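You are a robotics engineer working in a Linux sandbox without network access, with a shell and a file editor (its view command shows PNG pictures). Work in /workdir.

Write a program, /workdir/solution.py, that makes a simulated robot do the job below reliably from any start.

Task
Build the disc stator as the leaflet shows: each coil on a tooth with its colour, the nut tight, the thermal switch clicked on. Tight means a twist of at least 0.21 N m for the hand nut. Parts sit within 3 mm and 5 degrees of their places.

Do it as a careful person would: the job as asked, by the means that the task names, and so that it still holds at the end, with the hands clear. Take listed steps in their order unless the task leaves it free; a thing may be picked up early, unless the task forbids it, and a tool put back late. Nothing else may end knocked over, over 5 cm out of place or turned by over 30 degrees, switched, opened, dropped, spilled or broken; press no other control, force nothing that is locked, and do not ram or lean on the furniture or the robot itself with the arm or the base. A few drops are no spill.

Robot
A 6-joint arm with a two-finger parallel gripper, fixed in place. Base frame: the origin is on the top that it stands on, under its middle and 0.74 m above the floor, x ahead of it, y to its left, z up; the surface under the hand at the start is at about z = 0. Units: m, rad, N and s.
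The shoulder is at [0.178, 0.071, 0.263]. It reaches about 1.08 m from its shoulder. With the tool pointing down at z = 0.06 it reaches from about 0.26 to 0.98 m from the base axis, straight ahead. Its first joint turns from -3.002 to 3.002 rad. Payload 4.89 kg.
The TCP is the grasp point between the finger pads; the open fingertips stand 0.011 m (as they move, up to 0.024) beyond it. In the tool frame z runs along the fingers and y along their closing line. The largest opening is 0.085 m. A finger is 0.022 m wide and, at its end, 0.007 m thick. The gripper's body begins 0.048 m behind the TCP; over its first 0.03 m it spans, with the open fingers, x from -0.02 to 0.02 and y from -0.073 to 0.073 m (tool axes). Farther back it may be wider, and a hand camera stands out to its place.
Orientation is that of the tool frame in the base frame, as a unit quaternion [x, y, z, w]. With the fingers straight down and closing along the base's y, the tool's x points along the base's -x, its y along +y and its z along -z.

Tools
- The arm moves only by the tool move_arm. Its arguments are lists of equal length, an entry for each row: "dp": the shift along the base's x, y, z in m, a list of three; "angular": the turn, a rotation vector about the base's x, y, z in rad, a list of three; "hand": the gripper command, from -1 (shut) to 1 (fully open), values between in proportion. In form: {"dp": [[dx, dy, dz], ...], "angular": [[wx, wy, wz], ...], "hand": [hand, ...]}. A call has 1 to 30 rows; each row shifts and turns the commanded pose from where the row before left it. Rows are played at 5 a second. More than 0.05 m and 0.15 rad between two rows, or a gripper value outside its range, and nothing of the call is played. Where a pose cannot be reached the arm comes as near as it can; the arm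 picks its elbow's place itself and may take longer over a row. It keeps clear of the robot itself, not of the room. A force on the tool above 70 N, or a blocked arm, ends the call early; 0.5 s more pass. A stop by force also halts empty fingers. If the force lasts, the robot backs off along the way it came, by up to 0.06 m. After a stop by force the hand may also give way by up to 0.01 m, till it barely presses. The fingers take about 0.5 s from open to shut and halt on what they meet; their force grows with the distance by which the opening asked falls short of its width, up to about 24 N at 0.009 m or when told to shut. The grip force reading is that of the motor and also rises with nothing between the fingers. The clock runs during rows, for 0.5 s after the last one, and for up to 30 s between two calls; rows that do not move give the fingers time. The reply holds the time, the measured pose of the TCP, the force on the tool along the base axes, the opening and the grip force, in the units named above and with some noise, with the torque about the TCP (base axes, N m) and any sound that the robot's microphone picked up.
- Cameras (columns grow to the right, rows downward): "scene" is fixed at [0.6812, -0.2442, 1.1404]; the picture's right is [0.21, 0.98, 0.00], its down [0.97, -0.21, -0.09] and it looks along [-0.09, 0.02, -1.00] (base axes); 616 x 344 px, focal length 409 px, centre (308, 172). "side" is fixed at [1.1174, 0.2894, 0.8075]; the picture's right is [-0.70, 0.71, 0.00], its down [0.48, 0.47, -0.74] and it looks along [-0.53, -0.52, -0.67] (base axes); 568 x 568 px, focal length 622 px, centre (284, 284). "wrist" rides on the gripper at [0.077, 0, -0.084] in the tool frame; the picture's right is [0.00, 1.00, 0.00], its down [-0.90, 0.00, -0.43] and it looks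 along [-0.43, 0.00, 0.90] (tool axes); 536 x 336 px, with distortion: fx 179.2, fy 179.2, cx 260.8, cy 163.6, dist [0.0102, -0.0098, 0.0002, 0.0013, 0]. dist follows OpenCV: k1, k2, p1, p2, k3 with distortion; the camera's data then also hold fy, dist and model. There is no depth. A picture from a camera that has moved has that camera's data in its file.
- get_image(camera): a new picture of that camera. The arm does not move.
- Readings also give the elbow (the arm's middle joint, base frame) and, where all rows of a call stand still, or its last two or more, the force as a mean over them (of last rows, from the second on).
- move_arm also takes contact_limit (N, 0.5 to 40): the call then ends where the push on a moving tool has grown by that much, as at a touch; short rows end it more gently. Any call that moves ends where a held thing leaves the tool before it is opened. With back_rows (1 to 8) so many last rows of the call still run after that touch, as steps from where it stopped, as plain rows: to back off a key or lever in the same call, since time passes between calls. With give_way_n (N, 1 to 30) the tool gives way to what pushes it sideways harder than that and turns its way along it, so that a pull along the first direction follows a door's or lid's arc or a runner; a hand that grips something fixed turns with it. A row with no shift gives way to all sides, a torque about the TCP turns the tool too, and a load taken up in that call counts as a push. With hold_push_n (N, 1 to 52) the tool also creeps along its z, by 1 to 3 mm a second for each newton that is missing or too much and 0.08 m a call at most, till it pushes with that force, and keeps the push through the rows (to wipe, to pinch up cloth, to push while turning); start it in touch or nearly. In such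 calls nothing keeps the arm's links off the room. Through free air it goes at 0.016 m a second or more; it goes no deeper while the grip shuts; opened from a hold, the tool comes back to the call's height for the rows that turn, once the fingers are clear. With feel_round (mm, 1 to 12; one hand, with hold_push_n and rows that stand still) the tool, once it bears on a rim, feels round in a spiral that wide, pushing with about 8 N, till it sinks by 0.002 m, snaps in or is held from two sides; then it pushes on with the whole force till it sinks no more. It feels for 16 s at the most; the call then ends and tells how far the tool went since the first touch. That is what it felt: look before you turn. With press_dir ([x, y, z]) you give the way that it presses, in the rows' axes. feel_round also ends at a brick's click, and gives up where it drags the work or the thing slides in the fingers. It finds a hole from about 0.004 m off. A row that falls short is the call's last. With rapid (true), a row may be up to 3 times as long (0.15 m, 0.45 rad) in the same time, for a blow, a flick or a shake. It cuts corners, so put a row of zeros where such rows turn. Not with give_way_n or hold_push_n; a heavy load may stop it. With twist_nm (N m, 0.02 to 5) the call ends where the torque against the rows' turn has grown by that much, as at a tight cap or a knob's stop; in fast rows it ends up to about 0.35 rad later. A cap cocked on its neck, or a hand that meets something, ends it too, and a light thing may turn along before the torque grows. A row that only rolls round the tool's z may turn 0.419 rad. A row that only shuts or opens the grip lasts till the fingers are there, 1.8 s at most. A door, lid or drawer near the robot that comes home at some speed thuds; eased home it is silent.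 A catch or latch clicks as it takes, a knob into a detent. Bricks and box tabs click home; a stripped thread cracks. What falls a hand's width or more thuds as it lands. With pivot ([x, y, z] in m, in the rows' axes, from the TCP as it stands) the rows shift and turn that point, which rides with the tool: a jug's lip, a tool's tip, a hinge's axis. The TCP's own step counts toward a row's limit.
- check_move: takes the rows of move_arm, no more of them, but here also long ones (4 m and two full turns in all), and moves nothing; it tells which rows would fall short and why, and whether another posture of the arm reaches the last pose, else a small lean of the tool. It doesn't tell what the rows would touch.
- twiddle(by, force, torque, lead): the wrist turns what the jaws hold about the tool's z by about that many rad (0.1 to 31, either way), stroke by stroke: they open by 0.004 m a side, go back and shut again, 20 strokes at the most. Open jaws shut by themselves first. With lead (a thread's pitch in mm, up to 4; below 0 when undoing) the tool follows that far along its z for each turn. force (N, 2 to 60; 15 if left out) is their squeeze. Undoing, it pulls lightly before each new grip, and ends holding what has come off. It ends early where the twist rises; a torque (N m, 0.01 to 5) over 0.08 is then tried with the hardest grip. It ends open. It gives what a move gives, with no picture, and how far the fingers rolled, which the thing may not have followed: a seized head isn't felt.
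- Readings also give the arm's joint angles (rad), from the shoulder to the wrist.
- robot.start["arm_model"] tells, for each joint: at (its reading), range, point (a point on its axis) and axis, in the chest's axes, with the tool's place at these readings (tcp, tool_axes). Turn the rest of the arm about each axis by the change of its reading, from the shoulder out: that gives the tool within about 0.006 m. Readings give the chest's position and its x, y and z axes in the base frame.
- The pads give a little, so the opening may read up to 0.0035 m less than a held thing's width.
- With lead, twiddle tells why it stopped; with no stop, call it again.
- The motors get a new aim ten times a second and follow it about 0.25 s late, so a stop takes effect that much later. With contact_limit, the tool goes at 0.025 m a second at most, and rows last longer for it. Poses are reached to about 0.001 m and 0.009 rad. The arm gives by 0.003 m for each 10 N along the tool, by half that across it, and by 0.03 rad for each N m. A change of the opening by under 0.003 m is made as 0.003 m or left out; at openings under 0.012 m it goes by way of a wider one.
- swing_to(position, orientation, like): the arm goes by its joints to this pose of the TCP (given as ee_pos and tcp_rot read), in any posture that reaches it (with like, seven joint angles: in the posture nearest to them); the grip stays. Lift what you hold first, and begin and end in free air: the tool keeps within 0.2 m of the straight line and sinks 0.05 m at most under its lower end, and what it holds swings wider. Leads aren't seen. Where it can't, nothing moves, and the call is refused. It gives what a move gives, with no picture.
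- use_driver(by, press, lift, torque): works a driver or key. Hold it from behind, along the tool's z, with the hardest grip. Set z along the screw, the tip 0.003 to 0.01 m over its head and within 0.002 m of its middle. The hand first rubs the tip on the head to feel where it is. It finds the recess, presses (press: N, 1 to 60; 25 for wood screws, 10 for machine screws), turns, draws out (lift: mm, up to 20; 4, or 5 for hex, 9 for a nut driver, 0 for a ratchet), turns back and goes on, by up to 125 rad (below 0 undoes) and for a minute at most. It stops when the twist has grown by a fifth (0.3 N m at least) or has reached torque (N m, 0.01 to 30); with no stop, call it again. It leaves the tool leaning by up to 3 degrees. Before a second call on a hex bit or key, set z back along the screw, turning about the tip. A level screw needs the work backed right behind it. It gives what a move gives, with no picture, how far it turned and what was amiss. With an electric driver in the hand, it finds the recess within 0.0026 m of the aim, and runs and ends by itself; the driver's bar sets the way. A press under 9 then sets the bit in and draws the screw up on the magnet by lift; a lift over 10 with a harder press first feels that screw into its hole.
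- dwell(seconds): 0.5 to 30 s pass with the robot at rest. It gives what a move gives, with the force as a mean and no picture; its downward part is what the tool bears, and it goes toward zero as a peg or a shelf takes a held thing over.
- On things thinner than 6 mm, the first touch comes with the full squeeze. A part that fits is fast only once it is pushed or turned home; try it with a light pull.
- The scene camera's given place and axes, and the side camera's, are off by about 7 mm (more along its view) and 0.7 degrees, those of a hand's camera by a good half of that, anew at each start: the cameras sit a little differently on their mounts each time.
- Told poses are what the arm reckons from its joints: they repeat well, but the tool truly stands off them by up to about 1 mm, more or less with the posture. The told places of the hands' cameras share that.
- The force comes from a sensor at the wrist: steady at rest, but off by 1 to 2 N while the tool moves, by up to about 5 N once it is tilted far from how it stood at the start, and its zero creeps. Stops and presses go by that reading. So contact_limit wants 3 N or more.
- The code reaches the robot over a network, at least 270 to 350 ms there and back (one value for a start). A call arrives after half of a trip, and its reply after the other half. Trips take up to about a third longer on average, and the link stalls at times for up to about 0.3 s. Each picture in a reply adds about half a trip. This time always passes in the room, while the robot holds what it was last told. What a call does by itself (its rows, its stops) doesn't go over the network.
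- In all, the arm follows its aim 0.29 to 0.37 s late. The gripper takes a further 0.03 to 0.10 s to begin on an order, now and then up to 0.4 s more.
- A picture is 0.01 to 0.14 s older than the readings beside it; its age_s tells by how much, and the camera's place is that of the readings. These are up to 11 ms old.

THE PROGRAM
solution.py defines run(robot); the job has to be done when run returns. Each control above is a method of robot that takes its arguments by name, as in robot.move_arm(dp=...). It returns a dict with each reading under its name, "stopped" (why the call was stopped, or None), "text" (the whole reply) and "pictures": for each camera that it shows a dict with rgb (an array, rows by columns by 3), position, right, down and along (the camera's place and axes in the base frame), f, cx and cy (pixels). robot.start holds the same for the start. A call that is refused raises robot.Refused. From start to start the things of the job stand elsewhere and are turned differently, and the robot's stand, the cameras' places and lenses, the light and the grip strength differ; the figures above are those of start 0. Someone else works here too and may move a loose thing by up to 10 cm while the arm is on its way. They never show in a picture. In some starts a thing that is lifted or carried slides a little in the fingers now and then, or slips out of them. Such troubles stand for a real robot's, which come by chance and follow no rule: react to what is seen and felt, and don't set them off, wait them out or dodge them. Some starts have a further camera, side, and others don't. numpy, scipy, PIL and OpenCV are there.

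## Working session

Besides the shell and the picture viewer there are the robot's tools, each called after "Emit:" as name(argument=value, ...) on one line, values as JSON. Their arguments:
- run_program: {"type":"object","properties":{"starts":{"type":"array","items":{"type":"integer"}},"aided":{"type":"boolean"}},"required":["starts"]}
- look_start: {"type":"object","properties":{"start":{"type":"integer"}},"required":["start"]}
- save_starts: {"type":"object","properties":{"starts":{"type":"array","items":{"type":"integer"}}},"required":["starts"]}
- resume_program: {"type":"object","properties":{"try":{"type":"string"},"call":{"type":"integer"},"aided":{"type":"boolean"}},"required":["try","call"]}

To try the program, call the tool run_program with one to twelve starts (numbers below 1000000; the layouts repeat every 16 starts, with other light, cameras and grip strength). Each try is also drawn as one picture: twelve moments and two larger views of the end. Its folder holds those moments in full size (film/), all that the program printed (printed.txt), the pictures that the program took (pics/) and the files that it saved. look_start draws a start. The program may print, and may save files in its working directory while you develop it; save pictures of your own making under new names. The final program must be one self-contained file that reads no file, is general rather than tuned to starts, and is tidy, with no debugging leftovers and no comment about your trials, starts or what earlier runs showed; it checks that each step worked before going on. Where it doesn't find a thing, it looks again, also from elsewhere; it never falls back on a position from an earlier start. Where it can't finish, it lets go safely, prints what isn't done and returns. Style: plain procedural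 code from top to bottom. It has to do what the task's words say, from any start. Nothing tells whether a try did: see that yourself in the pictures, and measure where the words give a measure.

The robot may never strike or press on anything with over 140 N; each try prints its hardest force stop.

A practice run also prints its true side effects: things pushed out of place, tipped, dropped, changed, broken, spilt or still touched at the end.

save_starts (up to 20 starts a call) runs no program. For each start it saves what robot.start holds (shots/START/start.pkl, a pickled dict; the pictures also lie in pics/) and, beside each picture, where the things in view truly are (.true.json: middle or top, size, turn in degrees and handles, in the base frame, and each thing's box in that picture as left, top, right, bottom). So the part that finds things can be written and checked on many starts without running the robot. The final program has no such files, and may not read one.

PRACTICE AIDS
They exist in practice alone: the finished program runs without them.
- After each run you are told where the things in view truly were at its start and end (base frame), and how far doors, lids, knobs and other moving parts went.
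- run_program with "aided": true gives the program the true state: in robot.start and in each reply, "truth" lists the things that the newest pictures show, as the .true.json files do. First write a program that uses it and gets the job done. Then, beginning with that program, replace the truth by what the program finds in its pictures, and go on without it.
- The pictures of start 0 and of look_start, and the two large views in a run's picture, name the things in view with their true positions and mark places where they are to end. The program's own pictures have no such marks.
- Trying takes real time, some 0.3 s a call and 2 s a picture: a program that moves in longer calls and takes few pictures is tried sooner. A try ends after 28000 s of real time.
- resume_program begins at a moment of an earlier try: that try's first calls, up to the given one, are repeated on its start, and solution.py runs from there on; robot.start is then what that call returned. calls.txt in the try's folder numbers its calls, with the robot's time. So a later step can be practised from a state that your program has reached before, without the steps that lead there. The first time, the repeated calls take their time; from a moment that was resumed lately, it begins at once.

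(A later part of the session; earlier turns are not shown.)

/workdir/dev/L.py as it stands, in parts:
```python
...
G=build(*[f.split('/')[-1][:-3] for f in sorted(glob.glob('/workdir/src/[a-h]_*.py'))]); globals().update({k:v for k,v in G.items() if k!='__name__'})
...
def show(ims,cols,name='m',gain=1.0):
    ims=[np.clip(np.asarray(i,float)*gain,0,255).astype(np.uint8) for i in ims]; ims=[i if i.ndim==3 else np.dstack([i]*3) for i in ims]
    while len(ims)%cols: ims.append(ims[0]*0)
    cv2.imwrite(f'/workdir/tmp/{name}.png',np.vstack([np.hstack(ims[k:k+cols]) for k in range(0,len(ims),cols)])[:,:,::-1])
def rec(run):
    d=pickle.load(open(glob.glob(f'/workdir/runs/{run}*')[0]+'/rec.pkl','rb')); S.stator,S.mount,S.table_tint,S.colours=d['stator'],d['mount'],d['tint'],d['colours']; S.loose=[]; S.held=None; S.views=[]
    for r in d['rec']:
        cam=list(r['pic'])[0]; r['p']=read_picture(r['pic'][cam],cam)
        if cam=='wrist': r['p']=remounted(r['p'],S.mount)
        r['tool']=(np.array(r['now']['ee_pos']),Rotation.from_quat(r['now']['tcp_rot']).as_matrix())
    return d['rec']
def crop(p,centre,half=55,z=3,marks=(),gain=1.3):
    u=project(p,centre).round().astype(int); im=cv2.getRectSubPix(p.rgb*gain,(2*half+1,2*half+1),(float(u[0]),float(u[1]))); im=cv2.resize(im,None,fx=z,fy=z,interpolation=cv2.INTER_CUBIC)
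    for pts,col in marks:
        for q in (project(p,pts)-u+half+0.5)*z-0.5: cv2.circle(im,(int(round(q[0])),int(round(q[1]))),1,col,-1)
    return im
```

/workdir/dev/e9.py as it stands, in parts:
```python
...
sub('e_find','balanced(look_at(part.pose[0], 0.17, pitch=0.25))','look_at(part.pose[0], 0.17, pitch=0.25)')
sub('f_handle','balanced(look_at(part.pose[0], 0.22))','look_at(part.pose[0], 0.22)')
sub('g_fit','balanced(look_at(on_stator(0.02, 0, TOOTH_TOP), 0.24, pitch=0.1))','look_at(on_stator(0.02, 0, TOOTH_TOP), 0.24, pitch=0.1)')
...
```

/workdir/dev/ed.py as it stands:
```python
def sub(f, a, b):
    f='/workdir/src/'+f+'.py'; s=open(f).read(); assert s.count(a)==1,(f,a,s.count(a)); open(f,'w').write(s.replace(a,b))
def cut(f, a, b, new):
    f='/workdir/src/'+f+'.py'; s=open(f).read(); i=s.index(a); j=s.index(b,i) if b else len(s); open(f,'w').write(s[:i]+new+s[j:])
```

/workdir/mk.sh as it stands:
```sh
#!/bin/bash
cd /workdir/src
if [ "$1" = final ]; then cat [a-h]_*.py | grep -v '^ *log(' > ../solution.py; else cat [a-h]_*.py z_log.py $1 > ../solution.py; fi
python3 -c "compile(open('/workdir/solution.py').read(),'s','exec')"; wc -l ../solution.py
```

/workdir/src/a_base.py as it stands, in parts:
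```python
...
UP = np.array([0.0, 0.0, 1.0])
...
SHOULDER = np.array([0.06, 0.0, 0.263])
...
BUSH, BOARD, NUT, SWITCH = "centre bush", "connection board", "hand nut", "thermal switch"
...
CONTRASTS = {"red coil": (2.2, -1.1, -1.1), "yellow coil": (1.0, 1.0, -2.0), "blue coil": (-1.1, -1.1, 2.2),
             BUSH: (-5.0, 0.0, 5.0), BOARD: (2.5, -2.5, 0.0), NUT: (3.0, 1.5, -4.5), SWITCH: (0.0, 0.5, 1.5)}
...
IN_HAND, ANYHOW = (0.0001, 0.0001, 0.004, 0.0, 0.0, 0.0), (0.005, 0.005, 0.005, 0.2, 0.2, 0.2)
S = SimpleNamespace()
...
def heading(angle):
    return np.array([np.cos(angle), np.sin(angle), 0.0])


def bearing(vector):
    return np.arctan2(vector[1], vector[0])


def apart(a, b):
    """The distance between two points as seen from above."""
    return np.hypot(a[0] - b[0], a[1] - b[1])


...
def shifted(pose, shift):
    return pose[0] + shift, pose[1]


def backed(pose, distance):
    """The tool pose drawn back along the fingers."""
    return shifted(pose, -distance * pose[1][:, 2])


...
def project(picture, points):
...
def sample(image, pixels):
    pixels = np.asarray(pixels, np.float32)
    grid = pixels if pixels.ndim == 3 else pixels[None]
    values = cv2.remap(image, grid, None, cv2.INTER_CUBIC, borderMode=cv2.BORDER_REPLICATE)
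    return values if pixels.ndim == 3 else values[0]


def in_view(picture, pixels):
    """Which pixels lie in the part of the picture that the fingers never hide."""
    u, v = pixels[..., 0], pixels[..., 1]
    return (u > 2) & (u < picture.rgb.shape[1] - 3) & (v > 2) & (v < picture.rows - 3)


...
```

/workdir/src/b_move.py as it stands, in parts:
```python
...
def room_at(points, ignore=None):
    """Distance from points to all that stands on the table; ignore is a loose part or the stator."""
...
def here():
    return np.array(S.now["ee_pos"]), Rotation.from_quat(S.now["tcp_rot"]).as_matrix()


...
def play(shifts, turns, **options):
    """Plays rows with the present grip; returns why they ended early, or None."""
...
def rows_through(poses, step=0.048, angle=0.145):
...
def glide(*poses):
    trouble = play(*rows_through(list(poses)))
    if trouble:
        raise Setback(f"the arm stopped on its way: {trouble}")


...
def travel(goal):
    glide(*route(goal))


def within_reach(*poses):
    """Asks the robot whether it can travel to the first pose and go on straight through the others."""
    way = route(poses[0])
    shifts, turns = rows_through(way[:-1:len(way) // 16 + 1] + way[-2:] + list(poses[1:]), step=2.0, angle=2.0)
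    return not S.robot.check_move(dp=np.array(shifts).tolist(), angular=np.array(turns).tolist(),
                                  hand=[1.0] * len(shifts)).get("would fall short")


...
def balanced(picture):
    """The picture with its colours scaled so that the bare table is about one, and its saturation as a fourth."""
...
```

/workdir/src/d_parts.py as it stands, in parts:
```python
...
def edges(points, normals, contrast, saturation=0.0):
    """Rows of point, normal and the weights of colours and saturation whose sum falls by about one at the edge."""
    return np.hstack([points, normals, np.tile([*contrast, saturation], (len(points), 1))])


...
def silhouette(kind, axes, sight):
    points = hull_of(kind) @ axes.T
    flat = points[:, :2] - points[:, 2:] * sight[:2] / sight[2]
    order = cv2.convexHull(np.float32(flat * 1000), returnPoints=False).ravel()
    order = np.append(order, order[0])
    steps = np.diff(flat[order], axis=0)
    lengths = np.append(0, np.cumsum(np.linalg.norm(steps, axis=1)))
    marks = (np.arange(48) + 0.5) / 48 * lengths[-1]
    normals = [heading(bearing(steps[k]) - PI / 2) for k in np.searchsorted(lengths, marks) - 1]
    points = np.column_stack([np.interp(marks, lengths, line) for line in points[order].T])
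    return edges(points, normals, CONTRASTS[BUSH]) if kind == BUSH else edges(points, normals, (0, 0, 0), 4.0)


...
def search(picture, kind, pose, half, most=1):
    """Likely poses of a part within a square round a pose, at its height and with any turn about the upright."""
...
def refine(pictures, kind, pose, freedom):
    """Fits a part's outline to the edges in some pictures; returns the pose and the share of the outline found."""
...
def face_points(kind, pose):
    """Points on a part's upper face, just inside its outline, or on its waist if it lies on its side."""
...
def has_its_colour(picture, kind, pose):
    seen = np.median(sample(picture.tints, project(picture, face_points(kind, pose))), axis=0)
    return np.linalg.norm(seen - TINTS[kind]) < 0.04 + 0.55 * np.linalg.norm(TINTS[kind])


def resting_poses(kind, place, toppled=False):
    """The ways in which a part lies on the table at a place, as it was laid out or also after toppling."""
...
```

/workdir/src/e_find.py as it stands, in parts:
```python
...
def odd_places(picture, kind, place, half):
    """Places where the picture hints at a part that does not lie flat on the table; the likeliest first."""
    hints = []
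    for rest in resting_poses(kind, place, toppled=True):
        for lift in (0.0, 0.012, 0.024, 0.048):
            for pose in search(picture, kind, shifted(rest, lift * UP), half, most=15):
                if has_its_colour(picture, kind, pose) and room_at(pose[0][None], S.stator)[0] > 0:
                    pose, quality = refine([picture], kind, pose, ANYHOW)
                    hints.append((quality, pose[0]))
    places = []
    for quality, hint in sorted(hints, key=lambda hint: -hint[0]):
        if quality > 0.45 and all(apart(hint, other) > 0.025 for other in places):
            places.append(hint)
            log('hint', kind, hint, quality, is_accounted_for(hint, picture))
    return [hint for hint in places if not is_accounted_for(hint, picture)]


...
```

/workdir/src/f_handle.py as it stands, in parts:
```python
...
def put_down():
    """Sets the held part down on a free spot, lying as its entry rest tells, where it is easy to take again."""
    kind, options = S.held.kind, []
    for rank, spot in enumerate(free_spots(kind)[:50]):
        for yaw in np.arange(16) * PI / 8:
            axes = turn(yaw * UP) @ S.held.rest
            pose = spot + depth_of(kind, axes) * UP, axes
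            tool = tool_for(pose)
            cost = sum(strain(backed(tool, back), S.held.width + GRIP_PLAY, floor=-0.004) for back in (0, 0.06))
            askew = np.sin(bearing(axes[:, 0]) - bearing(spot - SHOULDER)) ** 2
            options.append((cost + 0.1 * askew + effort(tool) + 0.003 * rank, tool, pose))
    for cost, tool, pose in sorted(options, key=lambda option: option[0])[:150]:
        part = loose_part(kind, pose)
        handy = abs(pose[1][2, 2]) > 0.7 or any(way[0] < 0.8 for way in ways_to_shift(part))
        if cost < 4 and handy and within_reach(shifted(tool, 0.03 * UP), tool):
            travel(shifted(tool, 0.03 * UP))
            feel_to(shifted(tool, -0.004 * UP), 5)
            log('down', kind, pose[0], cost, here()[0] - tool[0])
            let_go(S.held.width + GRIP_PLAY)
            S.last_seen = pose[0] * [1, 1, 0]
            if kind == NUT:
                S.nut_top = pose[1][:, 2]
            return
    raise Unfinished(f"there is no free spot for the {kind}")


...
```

Emit:
run_program(starts=[58,60,63,65,72,74,75,76], aided=true)

```text
start 58: the program ran to its end; ended at 2435 s after 994 calls; force stops 0; side effects: none; picture: runs/036_start58/film.png
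truly, at the start (base frame, m): red coil middle [0.481, -0.436, 0.012], turned 172.0 degrees; yellow coil middle [0.748, -0.139, 0.012], turned 89.0 degrees; blue coil middle [0.949, -0.39, 0.012], turned 142.0 degrees; red coil middle [0.93, -0.063, 0.012], turned -161.0 degrees; yellow coil middle [0.934, -0.213, 0.012], turned -122.0 degrees; blue coil middle [0.492, -0.147, 0.012], turned 13.0 degrees; red coil middle [0.567, -0.454, 0.012], turned 32.0 degrees; yellow coil middle [0.593, -0.116, 0.012], turned 1.0 degrees; blue coil middle [0.295, -0.271, 0.012], turned -121.0 degrees; centre bush middle [0.775, -0.29, 0.012], turned -116.0 degrees; connection board middle [0.254, -0.492, 0.009], turned 15.0 degrees; hand nut middle [0.301, -0.168, 0.008], turned 115.0 degrees; thermal switch middle [0.735, -0.052, 0.008], turned -177.0 degrees
truly, at the end (base frame, m): red coil middle [0.57, -0.346, 0.034], turned -90.0 degrees; yellow coil middle [0.59, -0.228, 0.034], turned 70.0 degrees; blue coil middle [0.549, -0.228, 0.034], turned 110.0 degrees; red coil middle [0.517, -0.254, 0.034], turned 150.0 degrees; yellow coil middle [0.609, -0.332, 0.034], turned -50.0 degrees; blue coil middle [0.531, -0.332, 0.034], turned -129.0 degrees; red coil middle [0.623, -0.255, 0.034], turned 30.0 degrees; yellow coil middle [0.51, -0.296, 0.034], turned -170.0 degrees; blue coil middle [0.63, -0.295, 0.034], turned -10.0 degrees; connection board middle [0.57, -0.285, 0.055], turned 1.0 degrees; hand nut middle [0.57, -0.285, 0.072], turned 76.0 degrees; thermal switch middle [0.57, -0.185, 0.035], turned 0.0 degrees; leaflet middle [0.584, -0.608, 0.133], turned 178.0 degrees
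Trying again: injected.
Trying again: the fingers did not close on the red coil.
Trying again: injected.
Trying again: injected.
Trying again: injected.
Trying again: injected.
Trying again: injected.
Trying again: injected.
The stator is built.

start 60: the program ran to its end; ended at 1830 s after 673 calls; force stops 0; side effects: st bush on the floor; picture: runs/036_start60/film.png
truly, at the start (base frame, m): red coil middle [0.451, -0.428, 0.012], turned -143.0 degrees; yellow coil middle [0.691, -0.25, 0.012], turned 148.0 degrees; blue coil middle [0.844, -0.449, 0.012], turned -57.0 degrees; red coil middle [0.602, -0.111, 0.012], turned 25.0 degrees; yellow coil middle [0.955, -0.233, 0.012], turned -137.0 degrees; blue coil middle [0.408, -0.106, 0.012], turned 31.0 degrees; red coil middle [0.707, -0.397, 0.012], turned 3.0 degrees; yellow coil middle [0.209, -0.34, 0.012], turned 114.0 degrees; blue coil middle [0.318, -0.286, 0.012], turned 131.0 degrees; centre bush middle [0.788, -0.208, 0.012], turned 49.0 degrees; connection board middle [0.352, -0.409, 0.009], turned 83.0 degrees; hand nut middle [0.254, -0.415, 0.008], turned -27.0 degrees; thermal switch middle [0.79, -0.3, 0.008], turned 27.0 degrees; leaflet middle [0.592, -0.598, 0.133], turned 179.0 degrees
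truly, at the end (base frame, m): red coil middle [0.52, -0.346, 0.034], turned -90.0 degrees; yellow coil middle [0.541, -0.228, 0.034], turned 70.0 degrees; blue coil middle [0.481, -0.332, 0.034], turned -130.0 degrees; red coil middle [0.573, -0.255, 0.034], turned 30.0 degrees; yellow coil middle [0.559, -0.332, 0.034], turned -50.0 degrees; blue coil middle [0.58, -0.295, 0.034], turned -10.0 degrees; red coil middle [0.467, -0.255, 0.034], turned 150.0 degrees; yellow coil middle [0.46, -0.296, 0.034], turned -170.0 degrees; blue coil middle [0.499, -0.228, 0.034], turned 110.0 degrees; connection board middle [0.352, -0.409, 0.009], turned 83.0 degrees; hand nut middle [0.254, -0.415, 0.008], turned -27.0 degrees; thermal switch middle [0.79, -0.3, 0.008], turned 27.0 degrees; scrap tray middle [0.025, -0.335, 0.015], turned -180.0 degrees; leaflet middle [-0.1, -0.589, 0.133], turned -180.0 degrees; new carbon brush middle [0.047, -0.22, 0.029], turned -180.0 degrees; new carbon brush middle [-0.007, -0.22, 0.029], turned -180.0 degrees
Trying again: injected.
Trying again: the fingers did not close on the yellow coil.
Trying again: injected.
Trying again: the blue coil did not go down.
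Trying again: injected.
Stopped: a centre bush was not found within reach. Not done: centre bush, connection board, hand nut, thermal switch.

start 63: the program ran to its end; ended at 2197 s after 915 calls; force stops 0; side effects: none; picture: runs/036_start63/film.png
truly, at the start (base frame, m): red coil middle [0.221, -0.279, 0.012], turned -38.0 degrees; yellow coil middle [0.706, -0.287, 0.012], turned -7.0 degrees; blue coil middle [0.756, -0.41, 0.012], turned 135.0 degrees; red coil middle [0.875, -0.43, 0.012], turned -80.0 degrees; yellow coil middle [0.513, -0.046, 0.012], turned -30.0 degrees; blue coil middle [0.297, -0.167, 0.012], turned -34.0 degrees; red coil middle [0.833, -0.213, 0.012], turned -56.0 degrees; yellow coil middle [0.1, -0.341, 0.012], turned 101.0 degrees; blue coil middle [0.168, -0.446, 0.012], turned 161.0 degrees; centre bush middle [0.605, -0.072, 0.012], turned -160.0 degrees; connection board middle [0.326, -0.416, 0.009], turned -104.0 degrees; hand nut middle [0.439, -0.449, 0.008], turned -62.0 degrees; thermal switch middle [0.536, -0.45, 0.008], turned -3.0 degrees; leaflet middle [0.479, -0.602, 0.133], turned -177.0 degrees; leaflet middle [-0.15, -0.589, 0.133], turned -180.0 degrees
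truly, at the end (base frame, m): red coil middle [0.47, -0.346, 0.034], turned -90.0 degrees; yellow coil middle [0.41, -0.295, 0.034], turned -170.0 degrees; blue coil middle [0.431, -0.332, 0.034], turned -130.0 degrees; red coil middle [0.417, -0.255, 0.034], turned 150.0 degrees; yellow coil middle [0.49, -0.228, 0.034], turned 70.0 degrees; blue coil middle [0.53, -0.296, 0.034], turned -10.0 degrees; red coil middle [0.523, -0.255, 0.034], turned 30.0 degrees; yellow coil middle [0.509, -0.332, 0.034], turned -50.0 degrees; blue coil middle [0.449, -0.228, 0.034], turned 110.0 degrees; connection board middle [0.47, -0.285, 0.055], turned 111.0 degrees; hand nut middle [0.47, -0.285, 0.072], turned 67.0 degrees; thermal switch middle [0.438, 0.045, 0.013], turned 24.0 degrees
Trying again: injected.
Trying again: injected.
Trying again: injected.
Trying again: injected.
Trying again: injected.
Trying again: the connection board is not as it was seen before.
Trying again: injected.
Trying again: injected.
Trying again: the arm stopped on its way: out of reach.
Trying again: the arm stopped on its way: out of reach.
Trying again: the arm stopped on its way: out of reach.
Trying again: the arm stopped on its way: out of reach.
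Trying again: the arm stopped on its way: out of reach.
Trying again: the arm stopped on its way: out of reach.
Trying again: the arm stopped on its way: out of reach.
Trying again: the arm stopped on its way: out of reach.
Trying again: the arm stopped on its way: out of reach.
Trying again: the arm stopped on its way: out of reach.
Trying again: the arm stopped on its way: out of reach.
Trying again: the arm stopped on its way: out of reach.
Trying again: the arm stopped on its way: out of reach.
Trying again: the arm stopped on its way: out of reach.
Trying again: the arm stopped on its way: out of reach.
Stopped: the thermal switch could not be fitted. Not done: thermal switch.

start 65: the program ran to its end; ended at 2267 s after 917 calls; force stops 0; side effects: none; picture: runs/036_start65/film.png
truly, at the start (base frame, m): red coil middle [0.356, -0.377, 0.012], turned -86.0 degrees; yellow coil middle [0.679, -0.384, 0.012], turned -119.0 degrees; blue coil middle [0.844, -0.336, 0.012], turned 136.0 degrees; red coil middle [0.708, -0.247, 0.012], turned -162.0 degrees; yellow coil middle [0.758, -0.086, 0.012], turned -92.0 degrees; blue coil middle [0.464, -0.043, 0.012], turned 111.0 degrees; red coil middle [0.966, -0.168, 0.012], turned 43.0 degrees; yellow coil middle [0.237, -0.345, 0.012], turned 141.0 degrees; blue coil middle [0.274, -0.223, 0.012], turned 145.0 degrees; centre bush middle [0.762, -0.33, 0.012], turned -105.0 degrees; connection board middle [0.347, -0.114, 0.009], turned -110.0 degrees; hand nut middle [0.158, -0.255, 0.008], turned 4.0 degrees; thermal switch middle [0.831, -0.238, 0.008], turned 147.0 degrees; leaflet middle [0.529, -0.546, 0.133], turned -177.0 degrees
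truly, at the end (base frame, m): red coil middle [0.52, -0.296, 0.034], turned -90.0 degrees; yellow coil middle [0.46, -0.246, 0.034], turned -170.0 degrees; blue coil middle [0.58, -0.245, 0.034], turned -10.0 degrees; red coil middle [0.573, -0.204, 0.034], turned 30.0 degrees; yellow coil middle [0.541, -0.178, 0.034], turned 70.0 degrees; blue coil middle [0.499, -0.177, 0.034], turned 110.0 degrees; red coil middle [0.468, -0.204, 0.034], turned 150.0 degrees; yellow coil middle [0.56, -0.282, 0.034], turned -50.0 degrees; blue coil middle [0.481, -0.281, 0.034], turned -130.0 degrees; connection board middle [0.52, -0.235, 0.055], turned -146.0 degrees; hand nut middle [0.52, -0.235, 0.072], turned -18.0 degrees; thermal switch middle [0.52, -0.135, 0.035], turned 179.0 degrees; leaflet middle [0.529, -0.546, 0.133], turned -177.0 degrees
Trying again: injected.
Trying again: injected.
Trying again: injected.
Trying again: injected.
Trying again: injected.
Trying again: injected.
Trying again: injected.
The stator is built.

start 72: the program ran to its end; ended at 1710 s after 780 calls; force stops 0; side effects: none; picture: runs/036_start72/film.png
truly, at the start (base frame, m): red coil middle [0.57, -0.06, 0.012], turned -131.0 degrees; yellow coil middle [0.538, -0.433, 0.012], turned -1.0 degrees; blue coil middle [0.779, -0.129, 0.012], turned 147.0 degrees; red coil middle [0.635, -0.428, 0.012], turned 89.0 degrees; yellow coil middle [0.93, -0.312, 0.012], turned -30.0 degrees; blue coil middle [0.176, -0.492, 0.012], turned 147.0 degrees; red coil middle [0.829, -0.32, 0.012], turned 123.0 degrees; yellow coil middle [0.283, -0.054, 0.012], turned -16.0 degrees; blue coil middle [0.323, -0.386, 0.012], turned -8.0 degrees; centre bush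 middle [0.835, -0.515, 0.012], turned -111.0 degrees; connection board middle [0.361, -0.175, 0.009], turned 74.0 degrees; hand nut middle [0.151, -0.405, 0.008], turned 133.0 degrees; thermal switch middle [0.838, -0.126, 0.008], turned -5.0 degrees; leaflet middle [0.519, -0.596, 0.133], turned -178.0 degrees
truly, at the end (base frame, m): red coil middle [0.467, -0.254, 0.034], turned 150.0 degrees; yellow coil middle [0.46, -0.296, 0.034], turned -170.0 degrees; blue coil middle [0.481, -0.332, 0.034], turned -130.0 degrees; red coil middle [0.52, -0.346, 0.034], turned -90.0 degrees; yellow coil middle [0.56, -0.331, 0.034], turned -50.0 degrees; blue coil middle [0.499, -0.228, 0.034], turned 110.0 degrees; red coil middle [0.573, -0.255, 0.034], turned 30.0 degrees; yellow coil middle [0.541, -0.228, 0.034], turned 70.0 degrees; blue coil middle [0.58, -0.295, 0.034], turned -10.0 degrees; connection board middle [0.52, -0.285, 0.055], turned 95.0 degrees; hand nut middle [0.52, -0.285, 0.072], turned 74.0 degrees; thermal switch middle [0.52, -0.185, 0.035], turned 0.0 degrees; leaflet middle [0.519, -0.596, 0.133], turned -178.0 degrees
Trying again: injected.
Trying again: the red coil slipped out of the fingers.
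Trying again: injected.
Trying again: injected.
Trying again: injected.
Trying again: the centre bush did not go down.
Trying again: the connection board slipped out of the fingers.
Trying again: injected.
Trying again: injected.
The stator is built.

start 74: the program ran to its end; ended at 1759 s after 722 calls; force stops 0; side effects: none; picture: runs/036_start74/film.png
truly, at the start (base frame, m): red coil middle [0.482, -0.436, 0.012], turned 172.0 degrees; yellow coil middle [0.748, -0.139, 0.012], turned 89.0 degrees; blue coil middle [0.949, -0.39, 0.012], turned 142.0 degrees; red coil middle [0.93, -0.062, 0.012], turned -161.0 degrees; yellow coil middle [0.934, -0.213, 0.012], turned -122.0 degrees; blue coil middle [0.492, -0.147, 0.012], turned 13.0 degrees; red coil middle [0.567, -0.454, 0.012], turned 32.0 degrees; yellow coil middle [0.593, -0.116, 0.012], turned 1.0 degrees; blue coil middle [0.295, -0.271, 0.012], turned -121.0 degrees; centre bush middle [0.775, -0.29, 0.012], turned -116.0 degrees; connection board middle [0.254, -0.492, 0.009], turned 15.0 degrees; hand nut middle [0.301, -0.168, 0.008], turned 115.0 degrees; thermal switch middle [0.735, -0.052, 0.008], turned -177.0 degrees; scrap tray middle [0.075, -0.335, 0.015], turned -180.0 degrees; leaflet middle [0.584, -0.607, 0.133], turned 178.0 degrees; new carbon brush middle [0.097, -0.22, 0.029], turned -180.0 degrees
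truly, at the end (base frame, m): red coil middle [0.57, -0.346, 0.034], turned -90.0 degrees; yellow coil middle [0.591, -0.228, 0.034], turned 70.0 degrees; blue coil middle [0.549, -0.227, 0.034], turned 110.0 degrees; red coil middle [0.518, -0.254, 0.034], turned 150.0 degrees; yellow coil middle [0.609, -0.331, 0.034], turned -50.0 degrees; blue coil middle [0.532, -0.331, 0.034], turned -130.0 degrees; red coil middle [0.623, -0.255, 0.034], turned 30.0 degrees; yellow coil middle [0.51, -0.295, 0.034], turned -170.0 degrees; blue coil middle [0.63, -0.296, 0.034], turned -10.0 degrees; connection board middle [0.57, -0.285, 0.055], turned -55.0 degrees; hand nut middle [0.57, -0.285, 0.072], turned 150.0 degrees; thermal switch middle [0.57, -0.185, 0.035], turned 180.0 degrees; leaflet middle [0.584, -0.607, 0.133], turned 178.0 degrees
Trying again: the fingers did not close on the red coil.
Trying again: injected.
Trying again: injected.
Trying again: injected.
Trying again: injected.
Trying again: the connection board is not as it was seen before.
Trying again: the hand nut slipped out of the fingers.
Trying again: injected.
The stator is built.

start 75: the program ran to its end; ended at 2997 s after 1179 calls; force stops 0; side effects: none; picture: runs/036_start75/film.png
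truly, at the start (base frame, m): red coil middle [0.415, -0.416, 0.012], turned 177.0 degrees; yellow coil middle [0.602, -0.421, 0.012], turned 83.0 degrees; blue coil middle [0.643, -0.229, 0.012], turned 47.0 degrees; red coil middle [0.732, -0.107, 0.012], turned 153.0 degrees; yellow coil middle [0.462, -0.088, 0.012], turned -158.0 degrees; blue coil middle [0.259, -0.148, 0.012], turned 111.0 degrees; red coil middle [0.884, -0.456, 0.012], turned 169.0 degrees; yellow coil middle [0.31, -0.235, 0.012], turned 81.0 degrees; blue coil middle [0.126, -0.426, 0.012], turned -70.0 degrees; centre bush middle [0.704, -0.309, 0.012], turned -11.0 degrees; connection board middle [0.158, -0.263, 0.009], turned -70.0 degrees; hand nut middle [0.206, -0.455, 0.008], turned -68.0 degrees; thermal switch middle [0.712, -0.444, 0.008], turned -38.0 degrees
truly, at the end (base frame, m): red coil middle [0.522, -0.254, 0.034], turned 30.0 degrees; yellow coil middle [0.51, -0.332, 0.034], turned -50.0 degrees; blue coil middle [0.431, -0.331, 0.034], turned -130.0 degrees; red coil middle [0.417, -0.255, 0.034], turned 150.0 degrees; yellow coil middle [0.41, -0.295, 0.034], turned -170.0 degrees; blue coil middle [0.53, -0.295, 0.034], turned -10.0 degrees; red coil middle [0.47, -0.346, 0.034], turned -90.0 degrees; yellow coil middle [0.491, -0.228, 0.034], turned 70.0 degrees; blue coil middle [0.45, -0.227, 0.034], turned 110.0 degrees; connection board middle [0.471, -0.285, 0.055], turned -81.0 degrees; hand nut middle [0.47, -0.285, 0.072], turned 47.0 degrees; thermal switch middle [0.47, -0.185, 0.035], turned -180.0 degrees; leaflet middle [0.466, -0.591, 0.133], turned -178.0 degrees
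Trying again: injected.
Trying again: the red coil slipped out of the fingers.
Trying again: injected.
Trying again: injected.
Trying again: the blue coil slipped out of the fingers.
Trying again: the blue coil is not as it was seen before.
Trying again: injected.
Trying again: injected.
Trying again: injected.
Trying again: injected.
The stator is built.

start 76: the program ran to its end; ended at 3923 s after 1331 calls; force stops 0; side effects: none; picture: runs/036_start76/film.png
truly, at the start (base frame, m): red coil middle [0.451, -0.427, 0.012], turned -142.0 degrees; yellow coil middle [0.691, -0.249, 0.012], turned 148.0 degrees; blue coil middle [0.844, -0.449, 0.012], turned -57.0 degrees; red coil middle [0.602, -0.111, 0.012], turned 25.0 degrees; yellow coil middle [0.955, -0.233, 0.012], turned -137.0 degrees; blue coil middle [0.408, -0.106, 0.012], turned 31.0 degrees; red coil middle [0.707, -0.397, 0.012], turned 3.0 degrees; yellow coil middle [0.209, -0.34, 0.012], turned 114.0 degrees; blue coil middle [0.318, -0.286, 0.012], turned 131.0 degrees; centre bush middle [0.788, -0.207, 0.012], turned 49.0 degrees; connection board middle [0.352, -0.409, 0.009], turned 83.0 degrees; hand nut middle [0.255, -0.415, 0.008], turned -27.0 degrees; thermal switch middle [0.79, -0.3, 0.008], turned 27.0 degrees; leaflet middle [0.592, -0.598, 0.133], turned 179.0 degrees
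truly, at the end (base frame, m): red coil middle [0.468, -0.255, 0.034], turned 150.0 degrees; yellow coil middle [0.46, -0.296, 0.034], turned -169.0 degrees; blue coil middle [0.5, -0.228, 0.034], turned 110.0 degrees; red coil middle [0.52, -0.346, 0.034], turned -89.0 degrees; yellow coil middle [0.541, -0.227, 0.034], turned 70.0 degrees; blue coil middle [0.481, -0.332, 0.034], turned -130.0 degrees; red coil middle [0.573, -0.254, 0.034], turned 30.0 degrees; yellow coil middle [0.559, -0.331, 0.034], turned -50.0 degrees; blue coil middle [0.58, -0.295, 0.034], turned -10.0 degrees; centre bush middle [0.373, -0.23, 0.017], turned 99.0 degrees; connection board middle [0.352, -0.409, 0.009], turned 83.0 degrees; hand nut middle [0.255, -0.415, 0.008], turned -27.0 degrees; thermal switch middle [0.79, -0.3, 0.008], turned 27.0 degrees; leaflet middle [-0.1, -0.589, 0.133], turned -180.0 degrees; scrap tray middle [0.025, -0.335, 0.015], turned -180.0 degrees; new carbon brush middle [0.047, -0.22, 0.029], turned -180.0 degrees
Trying again: injected.
Trying again: the fingers did not close on the red coil.
Trying again: injected.
Trying again: injected.
Trying again: injected.
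Trying again: a centre bush lies out of reach.
Trying again: a centre bush lies out of reach.
Trying again: a centre bush lies out of reach.
Trying again: a centre bush lies out of reach.
Stopped: a centre bush was not found within reach. Not done: centre bush, connection board, hand nut, thermal switch.
```

```bash
cd /workdir/runs; echo == 63; grep -A14 "INJECT therm" 036_start63/log.txt | grep -v parts | cut -c1-260; echo == 76; grep -A200 "INJECT centre" 036_start76/log.txt | grep -E "INJECT|examine|ways|hint centre bush .0.3[67]" | head -14 | cut -c1-200; echo == 60;  grep -B9 "did not go down" 036_start60/log.txt 036_start72/log.txt | grep -v parts | cut -c1-170
```

```text
== 63
2048 c838 p169 INJECT thermal switch edge [0.3899 -0.232 0.] ()
2048 c838 p169 SETBACK injected
2052 c841 p170 seated thermal switch [-0.02 2.18 0.00] 0.05 True
2120 c863 p177 follow thermal switch [0.2529 -0.0162 0.0103] [-0. -0.0005 0.] 0.04167 1
2134 c867 p178 follow thermal switch [0.2521 -0.0148 0.0103] [-0.0008 0.0013 0.] -0.03026 1
2134 c867 p178 switch ([0.2521 -0.0148 0.0103] [[-0.     -0.9997 -0.0239] [ 0.     -0.0239  0.9997] [-1.      0.      0.    ]]) {1: np.float32(-0.19286934), -1: np.float32(0.4098986)}
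2147 c871 p178 shift thermal switch [0.2521 -0.0148 0.0103] -1 0.191 -0.6981 0.0146
2155 c874 p179 follow thermal switch [0.2528 -0.0153 0.0103] [0.0007 -0.0005 0.] -0.01126 1
2164 c879 p179 grip thermal switch 0.0149 [-0.0002 0. 0.0002]
2174 c883 p179 down thermal switch [0.4382 0.0452 0.013] 0.04037 [0.0002 0.0006 0.0009]
== 76
1450 c564 p123 INJECT centre bush edge [0.4408 -0.2428 0.] (((0.373 -0.23 0.017) 90) ((0.373 -0.23 0.017) 90))
1573 c610 p138 examine centre bush [0.4844 -0.3435 0.0487] ([0.4685 -0.3318 0.0407] [-0.6408 0.7622 0.0922]) 0.4167 (True True False True)
1622 c623 p142 examine centre bush [0.4837 -0.3573 0.0251] ([0.4834 -0.3445 0.0435] [-0.8133 0.5516 -0.1851]) 0.5104 (True False True False)
1661 c633 p145 examine centre bush [0.4853 -0.3312 0.0664] ([0.4688 -0.3329 0.0419] [-0.7187 0.6948 0.0275]) 0.4948 (True True False True)
1726 c649 p150 examine centre bush [0.4907 -0.3499 0.0306] ([0.4674 -0.3324 0.0447] [0.6747 0.7357 -0.0584]) 0.4635 (True True True False)
1726 c649 p150 ways ((-1 (23.49 23.64 24.2)) (1 (23.5 23.67 24.92)))
1868 c696 p165 examine centre bush [0.4843 -0.3431 0.0488] ([0.4827 -0.3447 0.0409] [0.5566 0.8296 -0.0432]) 0.4323 (False True True False)
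1907 c706 p168 examine centre bush [0.5805 -0.2424 0.0754] ([0.574 -0.253 0.0467] [0.8249 0.5652 0.0107]) 0.4167 (False False False False)
1956 c719 p172 examine centre bush [0.4828 -0.3706 0.0045] ([0.4839 -0.3439 0.0427] [-0.8359 0.5272 -0.1531]) 0.4219 (True False True False)
1997 c729 p175 examine centre bush [0.5921 -0.2069 0.0415] ([0.6149 -0.1916 0.0115] [0.5312 0.6769 0.5096]) 0.2031 (True True True True)
2060 c745 p180 examine centre bush [0.4968 -0.3535 0.0165] ([0.4676 -0.3319 0.0454] [0.7087 0.6994 -0.092]) 0.4479 (True True False False)
2131 c764 p186 examine centre bush [0.4969 -0.3839 0.0548] ([0.5105 -0.3854 0.0411] [0.9926 0.0544 -0.1083]) 0.3073 (False True False True)
2166 c774 p189 examine centre bush [0.4947 -0.4168 0.033] ([0.5108 -0.3855 0.046] [0.9947 0.0535 -0.0876]) 0.2865 (False True True True)
2207 c787 p193 examine centre bush [0.4802 -0.2129 0.0115] ([0.4876 -0.224 0.0401] [-0.5162 0.8488 -0.1146]) 0.3333 (True True False True)
== 60
036_start60/log.txt-480 c254 p49 seated blue coil [-5.34 0.61 0.00] 0.25 False
036_start60/log.txt-494 c262 p51 follow blue coil [0.6571 -0.3253 0.012] [-0.0006 -0.0007 0.] 0.01996 0.8625
036_start60/log.txt-503 c266 p51 grip blue coil 0.0461 [0.0007 -0.0007 0.0002]
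036_start60/log.txt-506 c269 p52 held blue coil [0.2134 0.3313 0.3187] 0.5625
036_start60/log.txt-510 c271 p52 lower blue coil [0.29 0.04 25.80] (0.2 0.4 -0.9)
036_start60/log.txt-510 c272 p53 held blue coil [0.40 0.50 1.34] 0.5375
036_start60/log.txt-517 c274 p53 lower blue coil [-0.01 -1.56 4.80] (0 0 -0.8)
036_start60/log.txt-517 c275 p54 held blue coil [0.38 2.25 4.92] 0.75
036_start60/log.txt:519 c276 p54 SETBACK the blue coil did not go down
--
036_start72/log.txt-938 c454 p89 seated centre bush [0. 0. 0.] 0 True
036_start72/log.txt-953 c462 p91 follow centre bush [0.5997 -0.1573 0.012] [-0.0007 -0.0013 0.] 0 0.6875
036_start72/log.txt-959 c465 p91 grip centre bush 0.0336 [0.0004 -0.0001 0.0001]
036_start72/log.txt-964 c468 p92 held centre bush [-0.52 0.10 -1.64] 0.4792
036_start72/log.txt-968 c471 p92 lower centre bush [-0.37 -0.06 50.86] (0 0.9 1.1)
036_start72/log.txt-968 c472 p93 held centre bush [-0.1893 0.0649 0.7057] 0.5
036_start72/log.txt-988 c474 p93 lower centre bush [-1.97 0.24 46.26] (0.2 0.5 0.4)
036_start72/log.txt-988 c475 p94 held centre bush [0.06 0.01 -9.34] 0.08333
036_start72/log.txt:990 c476 p94 SETBACK the centre bush did not go down
```

```bash
cd /workdir/runs; echo == 63; grep -A12 "down thermal" 036_start63/log.txt | grep -v parts | cut -c1-300; sed -n '880,895p' 036_start63/calls.txt | cut -c1-200; cd ../dev; cat > t8.py <<'E'
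from L import *
R=rec('036_start63'); print(R[-1]['now']['joint angles'],R[-1]['now']['ee_pos'],len(R))
R=rec('036_start76'); c=np.array([0.373,-0.23,0.017]); ims=[]
for i in range(125,142):
    p=R[i]['p']
    if in_view(p,project(p,c)) and len(ims)<10: ims.append(crop(p,c,half=40,z=3)); print(i,R[i]['by'][:3])
R=rec('036_start72'); 
for i in (91,92,93,94): ims.append(cv2.resize(R[i]['p'].rgb[40:283,140:383]*1.3,(243,243)))
show(ims,5)
E
python3 t8.py
```

```text
== 63
1945 c786 p161 down thermal switch [0.6798 -0.3739 0.0073] 0.02845 [-0.0001 -0.0002 0.0001]
1964 c797 p164 follow thermal switch [0.679 -0.3736 0.0073] [0.0005 -0.0003 0.] -0.0106 1
1974 c801 p165 follow thermal switch [0.6783 -0.374 0.0073] [-0.0007 -0.0003 0.] 0.01519 1
1974 c801 p165 switch ([0.6783 -0.374 0.0073] [[-0.9078 -0.      0.4193] [ 0.4193 -0.      0.9078] [-0.      1.      0.    ]]) {1: np.float32(-0.13290617), -1: np.float32(0.29113838)}
1974 c802 p165 shift thermal switch [0.6783 -0.374 0.0073] 1 0.1974 -0.6981 0.0206
1987 c806 p166 follow thermal switch [0.6788 -0.3739 0.0073] [0.0005 0.0001 0.] -0.002049 1
1995 c811 p166 grip thermal switch 0.0211 [-0.0009 0.0003 0.0005]
2009 c816 p166 down thermal switch [0.7097 -0.3438 0.013] 0.03375 [-0.0002 0.0001 0.0006]
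2024 c824 p168 switch ([0.7088 -0.3429 0.013] [[-0.9095 -0.4157  0.    ] [ 0.4157 -0.9095  0.    ] [ 0.      0.      1.    ]]) {1: np.float32(-0.12523744)}
2030 c829 p169 follow thermal switch [0.708 -0.343 0.013] [-0.0008 -0.0001 0.] 0.0006173 1
2038 c834 p169 grip thermal switch 0.0209 [-0.0003 0. 0.0012]
2048 c838 p169 INJECT thermal switch edge [0.3899 -0.232 0.] ()
2048 c838 p169 SETBACK injected
2052 c841 p170 seated thermal switch [-0.02 2.18 0.00] 0.05 True
--
2174 c883 p179 down thermal switch [0.4382 0.0452 0.013] 0.04037 [0.0002 0.0006 0.0009]
2175 c885 p179 !! None (out of reach, approached as far as the arm can: row 2 (row 2: the arm would meet the robot's body; short by 0.029 m and 0.0 rad)) [0.3996 0.0298 0.0446]
2177 c886 p179 !! None (out of reach, approached as far as the arm can: row 1 (row 1: the arm would meet the robot's body; short by 0.019 m and 0.0 rad)) [0.3997 0.0296 0.0458]
2178 c886 p179 SETBACK the arm stopped on its way: out of reach
2178 c887 p179 !! None (out of reach, approached as far as the arm can: row 1 (row 1: the arm would meet the robot's body; short by 0.02 m and 0.0 rad)) [0.3997 0.0296 0.0458]
2180 c887 p179 SETBACK the arm stopped on its way: out of reach
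2180 c888 p179 !! None (out of reach, approached as far as the arm can: row 1 (row 1: the arm would meet the robot's body; short by 0.02 m and 0.0 rad)) [0.3997 0.0296 0.0458]
2181 c888 p179 SETBACK the arm stopped on its way: out of reach
2181 c889 p179 !! None (out of reach, approached as far as the arm can: row 1 (row 1: the arm would meet the robot's body; short by 0.02 m and 0.0 rad)) [0.3997 0.0296 0.0458]
2182 c889 p179 SETBACK the arm stopped on its way: out of reach
2182 c890 p179 !! None (out of reach, approached as far as the arm can: row 1 (row 1: the arm would meet the robot's body; short by 0.02 m and 0.0 rad)) [0.3997 0.0296 0.0458]
2183 c890 p179 SETBACK the arm stopped on its way: out of reach
2183 c891 p179 !! None (out of reach, approached as far as the arm can: row 1 (row 1: the arm would meet the robot's body; short by 0.02 m and 0.0 rad)) [0.3997 0.0296 0.0458]
880 2133.6 s move_arm
881 2133.9 s get_image
882 2141.3 s move_arm
883 2142.6 s move_arm
884 2147.3 s swing_to
885 2147.7 s check_move
886 2149.0 s move_arm
887 2155.2 s move_arm
888 2155.5 s get_image
889 2157.1 s move_arm
890 2158.2 s move_arm
891 2159.4 s move_arm
892 2162.1 s move_arm
893 2163.6 s move_arm
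894 2164.9 s move_arm
895 2166.0 s check_move
[0.393, 0.513, 0.0, 2.253, -0.67, -2.218, -1.107] [0.2498, 0.0659, 0.1126] 180
125 ['look_at', 'survey', 'look_for']
126 ['look_at', 'survey', 'look_for']
127 ['look_at', 'survey', 'look_for']
128 ['look_at', 'survey', 'look_for']
129 ['look_at', 'survey', 'look_for']
130 ['look_at', 'survey', 'look_for']
135 ['look_at', 'survey', 'look_for']
138 ['look_at', 'examine', 'look_for']
139 ['look_at', 'survey', 'look_for']
```

View /workdir/tmp/m.png

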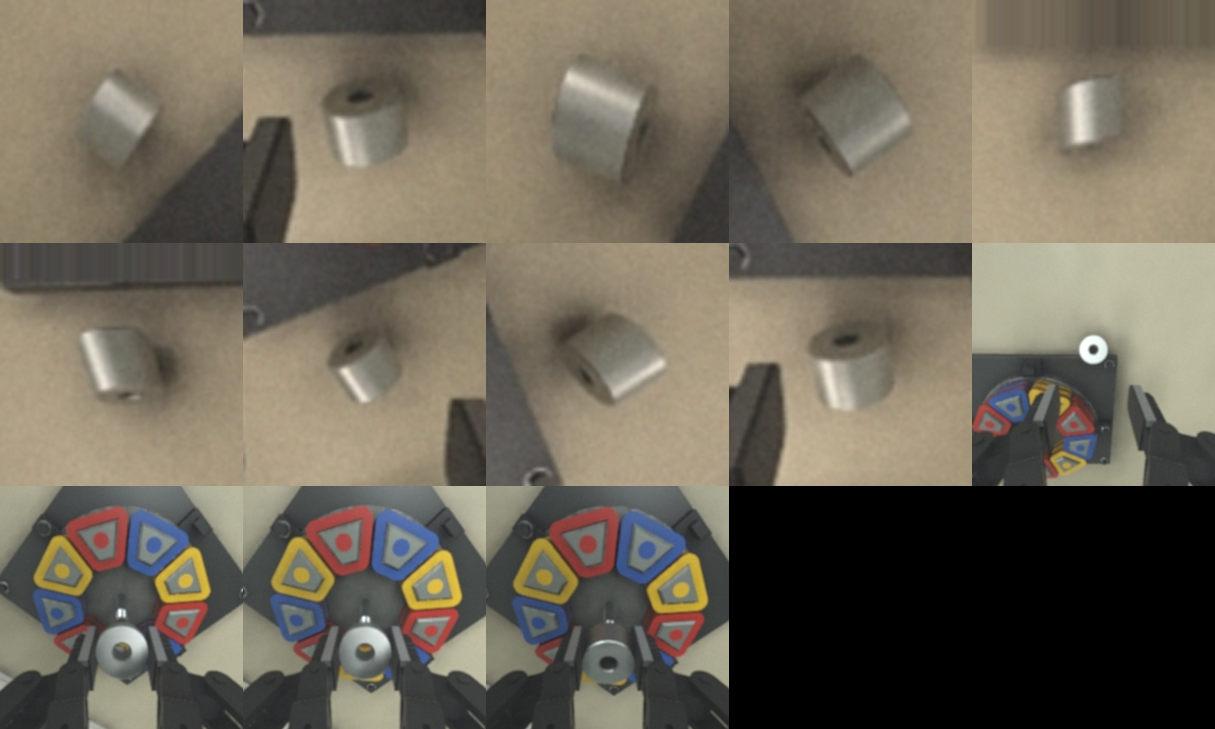

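```bash
cd /workdir/dev; cat > t9.py <<'E'
from L import *
def probe(run,c,idx,variants):
  R=rec(run); P=[balanced(R[i]['p']) for i in idx]
  for v in variants:
    G['CONTRASTS'][BUSH]=v; out=[]
    for p in P:
        rest=resting_poses(BUSH,c,True)[1]
        f=search(p,BUSH,rest,0.2,most=200)
        k=[n for n,q in enumerate(f) if apart(q[0],c)<0.008]
        if not k: out.append('-'); continue
        pose,q=refine([p],BUSH,f[k[0]],ANYHOW)
        out.append(f'{k[0]}/{int(has_its_colour(p,BUSH,f[k[0]]))}/{q:.2f}')
    print(run,v,out)
  print([np.median(sample(p.tints,project(p,face_points(BUSH,resting_poses(BUSH,c,True)[1]))),axis=0) for p in P])
V=[(-5,0,5),(-8,0,8),(-10,0,10),(-8,0,7)]
probe('036_start76',np.array([0.373,-0.23,0.017]),[125,126,127,128,135,139],V)
probe('034_start65',np.array([0.725,-0.263,0.017]),[70,74,75,76,77],V)
E
python3 t9.py
```

```text
036_start76 (-5, 0, 5) ['48/1/0.73', '66/1/0.58', '44/1/0.42', '56/1/0.67', '62/1/0.48', '67/1/0.48']
036_start76 (-8, 0, 8) ['48/1/0.75', '66/1/0.65', '44/1/0.58', '56/1/0.58', '62/1/0.56', '67/1/0.56']
036_start76 (-10, 0, 10) ['48/1/0.77', '66/1/0.62', '44/1/0.62', '56/1/0.73', '62/1/0.60', '67/1/0.65']
036_start76 (-8, 0, 7) ['52/1/0.83', '74/1/0.38', '55/1/0.58', '58/1/0.60', '66/1/0.60', '69/1/0.60']
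[array([-0.056,  0.07 ], dtype=float32), array([-0.055,  0.074], dtype=float32), array([-0.054,  0.074], dtype=float32), array([-0.052,  0.067], dtype=float32), array([-0.052,  0.067], dtype=float32), array([-0.055,  0.073], dtype=float32)]
034_start65 (-5, 0, 5) ['33/1/0.54', '9/1/0.56', '7/1/0.56', '18/1/0.65', '35/1/0.48']
034_start65 (-8, 0, 8) ['33/1/0.54', '9/1/0.81', '7/1/0.69', '18/1/0.73', '35/1/0.50']
034_start65 (-10, 0, 10) ['33/1/0.67', '9/1/0.88', '7/1/0.69', '18/1/0.69', '35/1/0.54']
034_start65 (-8, 0, 7) ['31/1/0.62', '14/1/0.67', '13/1/0.67', '17/1/0.75', '30/1/0.71']
[array([-0.054,  0.08 ], dtype=float32), array([-0.055,  0.081], dtype=float32), array([-0.056,  0.084], dtype=float32), array([-0.06,  0.09], dtype=float32), array([-0.063,  0.08 ], dtype=float32)]
```

```bash
cd /workdir/dev; cat > e10.py <<'E'
from ed import *
sub('d_parts','return edges(points, normals, CONTRASTS[BUSH]) if','return edges(points, normals, (-10, 0, 10)) if')
sub('d_parts','most=40','most=100')
sub('e_find','''half, most=15):
                if has_its_colour(picture, kind, pose) and room_at(pose[0][None], S.stator)[0] > 0:
                    pose, quality = refine([picture], kind, pose, ANYHOW)
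                    hints.append((quality, pose[0]))''','''half, most=100):
                if has_its_colour(picture, kind, pose) and room_at(pose[0][None])[0] > 0:
                    pose, quality = refine([picture], kind, pose, ANYHOW)
                    hints.append((quality, pose[0]))''')
sub('b_move','''    trouble = play(*rows_through(list(poses)))
    if trouble:
''','''    """Moves through some poses; an arm that cannot go on rises a little, towards the middle of its reach."""
    trouble = play(*rows_through(list(poses)))
    if trouble == "out of reach":
        outwards = heading(bearing(here()[0] - SHOULDER)) * np.sign(0.6 - apart(here()[0], SHOULDER))
        play(*rows_through([shifted(here(), 0.06 * UP + 0.04 * outwards)]))
    if trouble:
''')
sub('f_handle','''        if cost < 4 and handy and within_reach(shifted(tool, 0.03 * UP), tool):
            travel(shifted(tool, 0.03 * UP))
''','''        above, behind = shifted(tool, 0.03 * UP), backed(tool, 0.06)
        if cost < 4 and handy and within_reach(above, tool, behind, shifted(behind, 0.05 * UP)):
            travel(above)
''')
E
python3 e10.py; cd ..; ./mk.sh
```

```text
1381 ../solution.py
```

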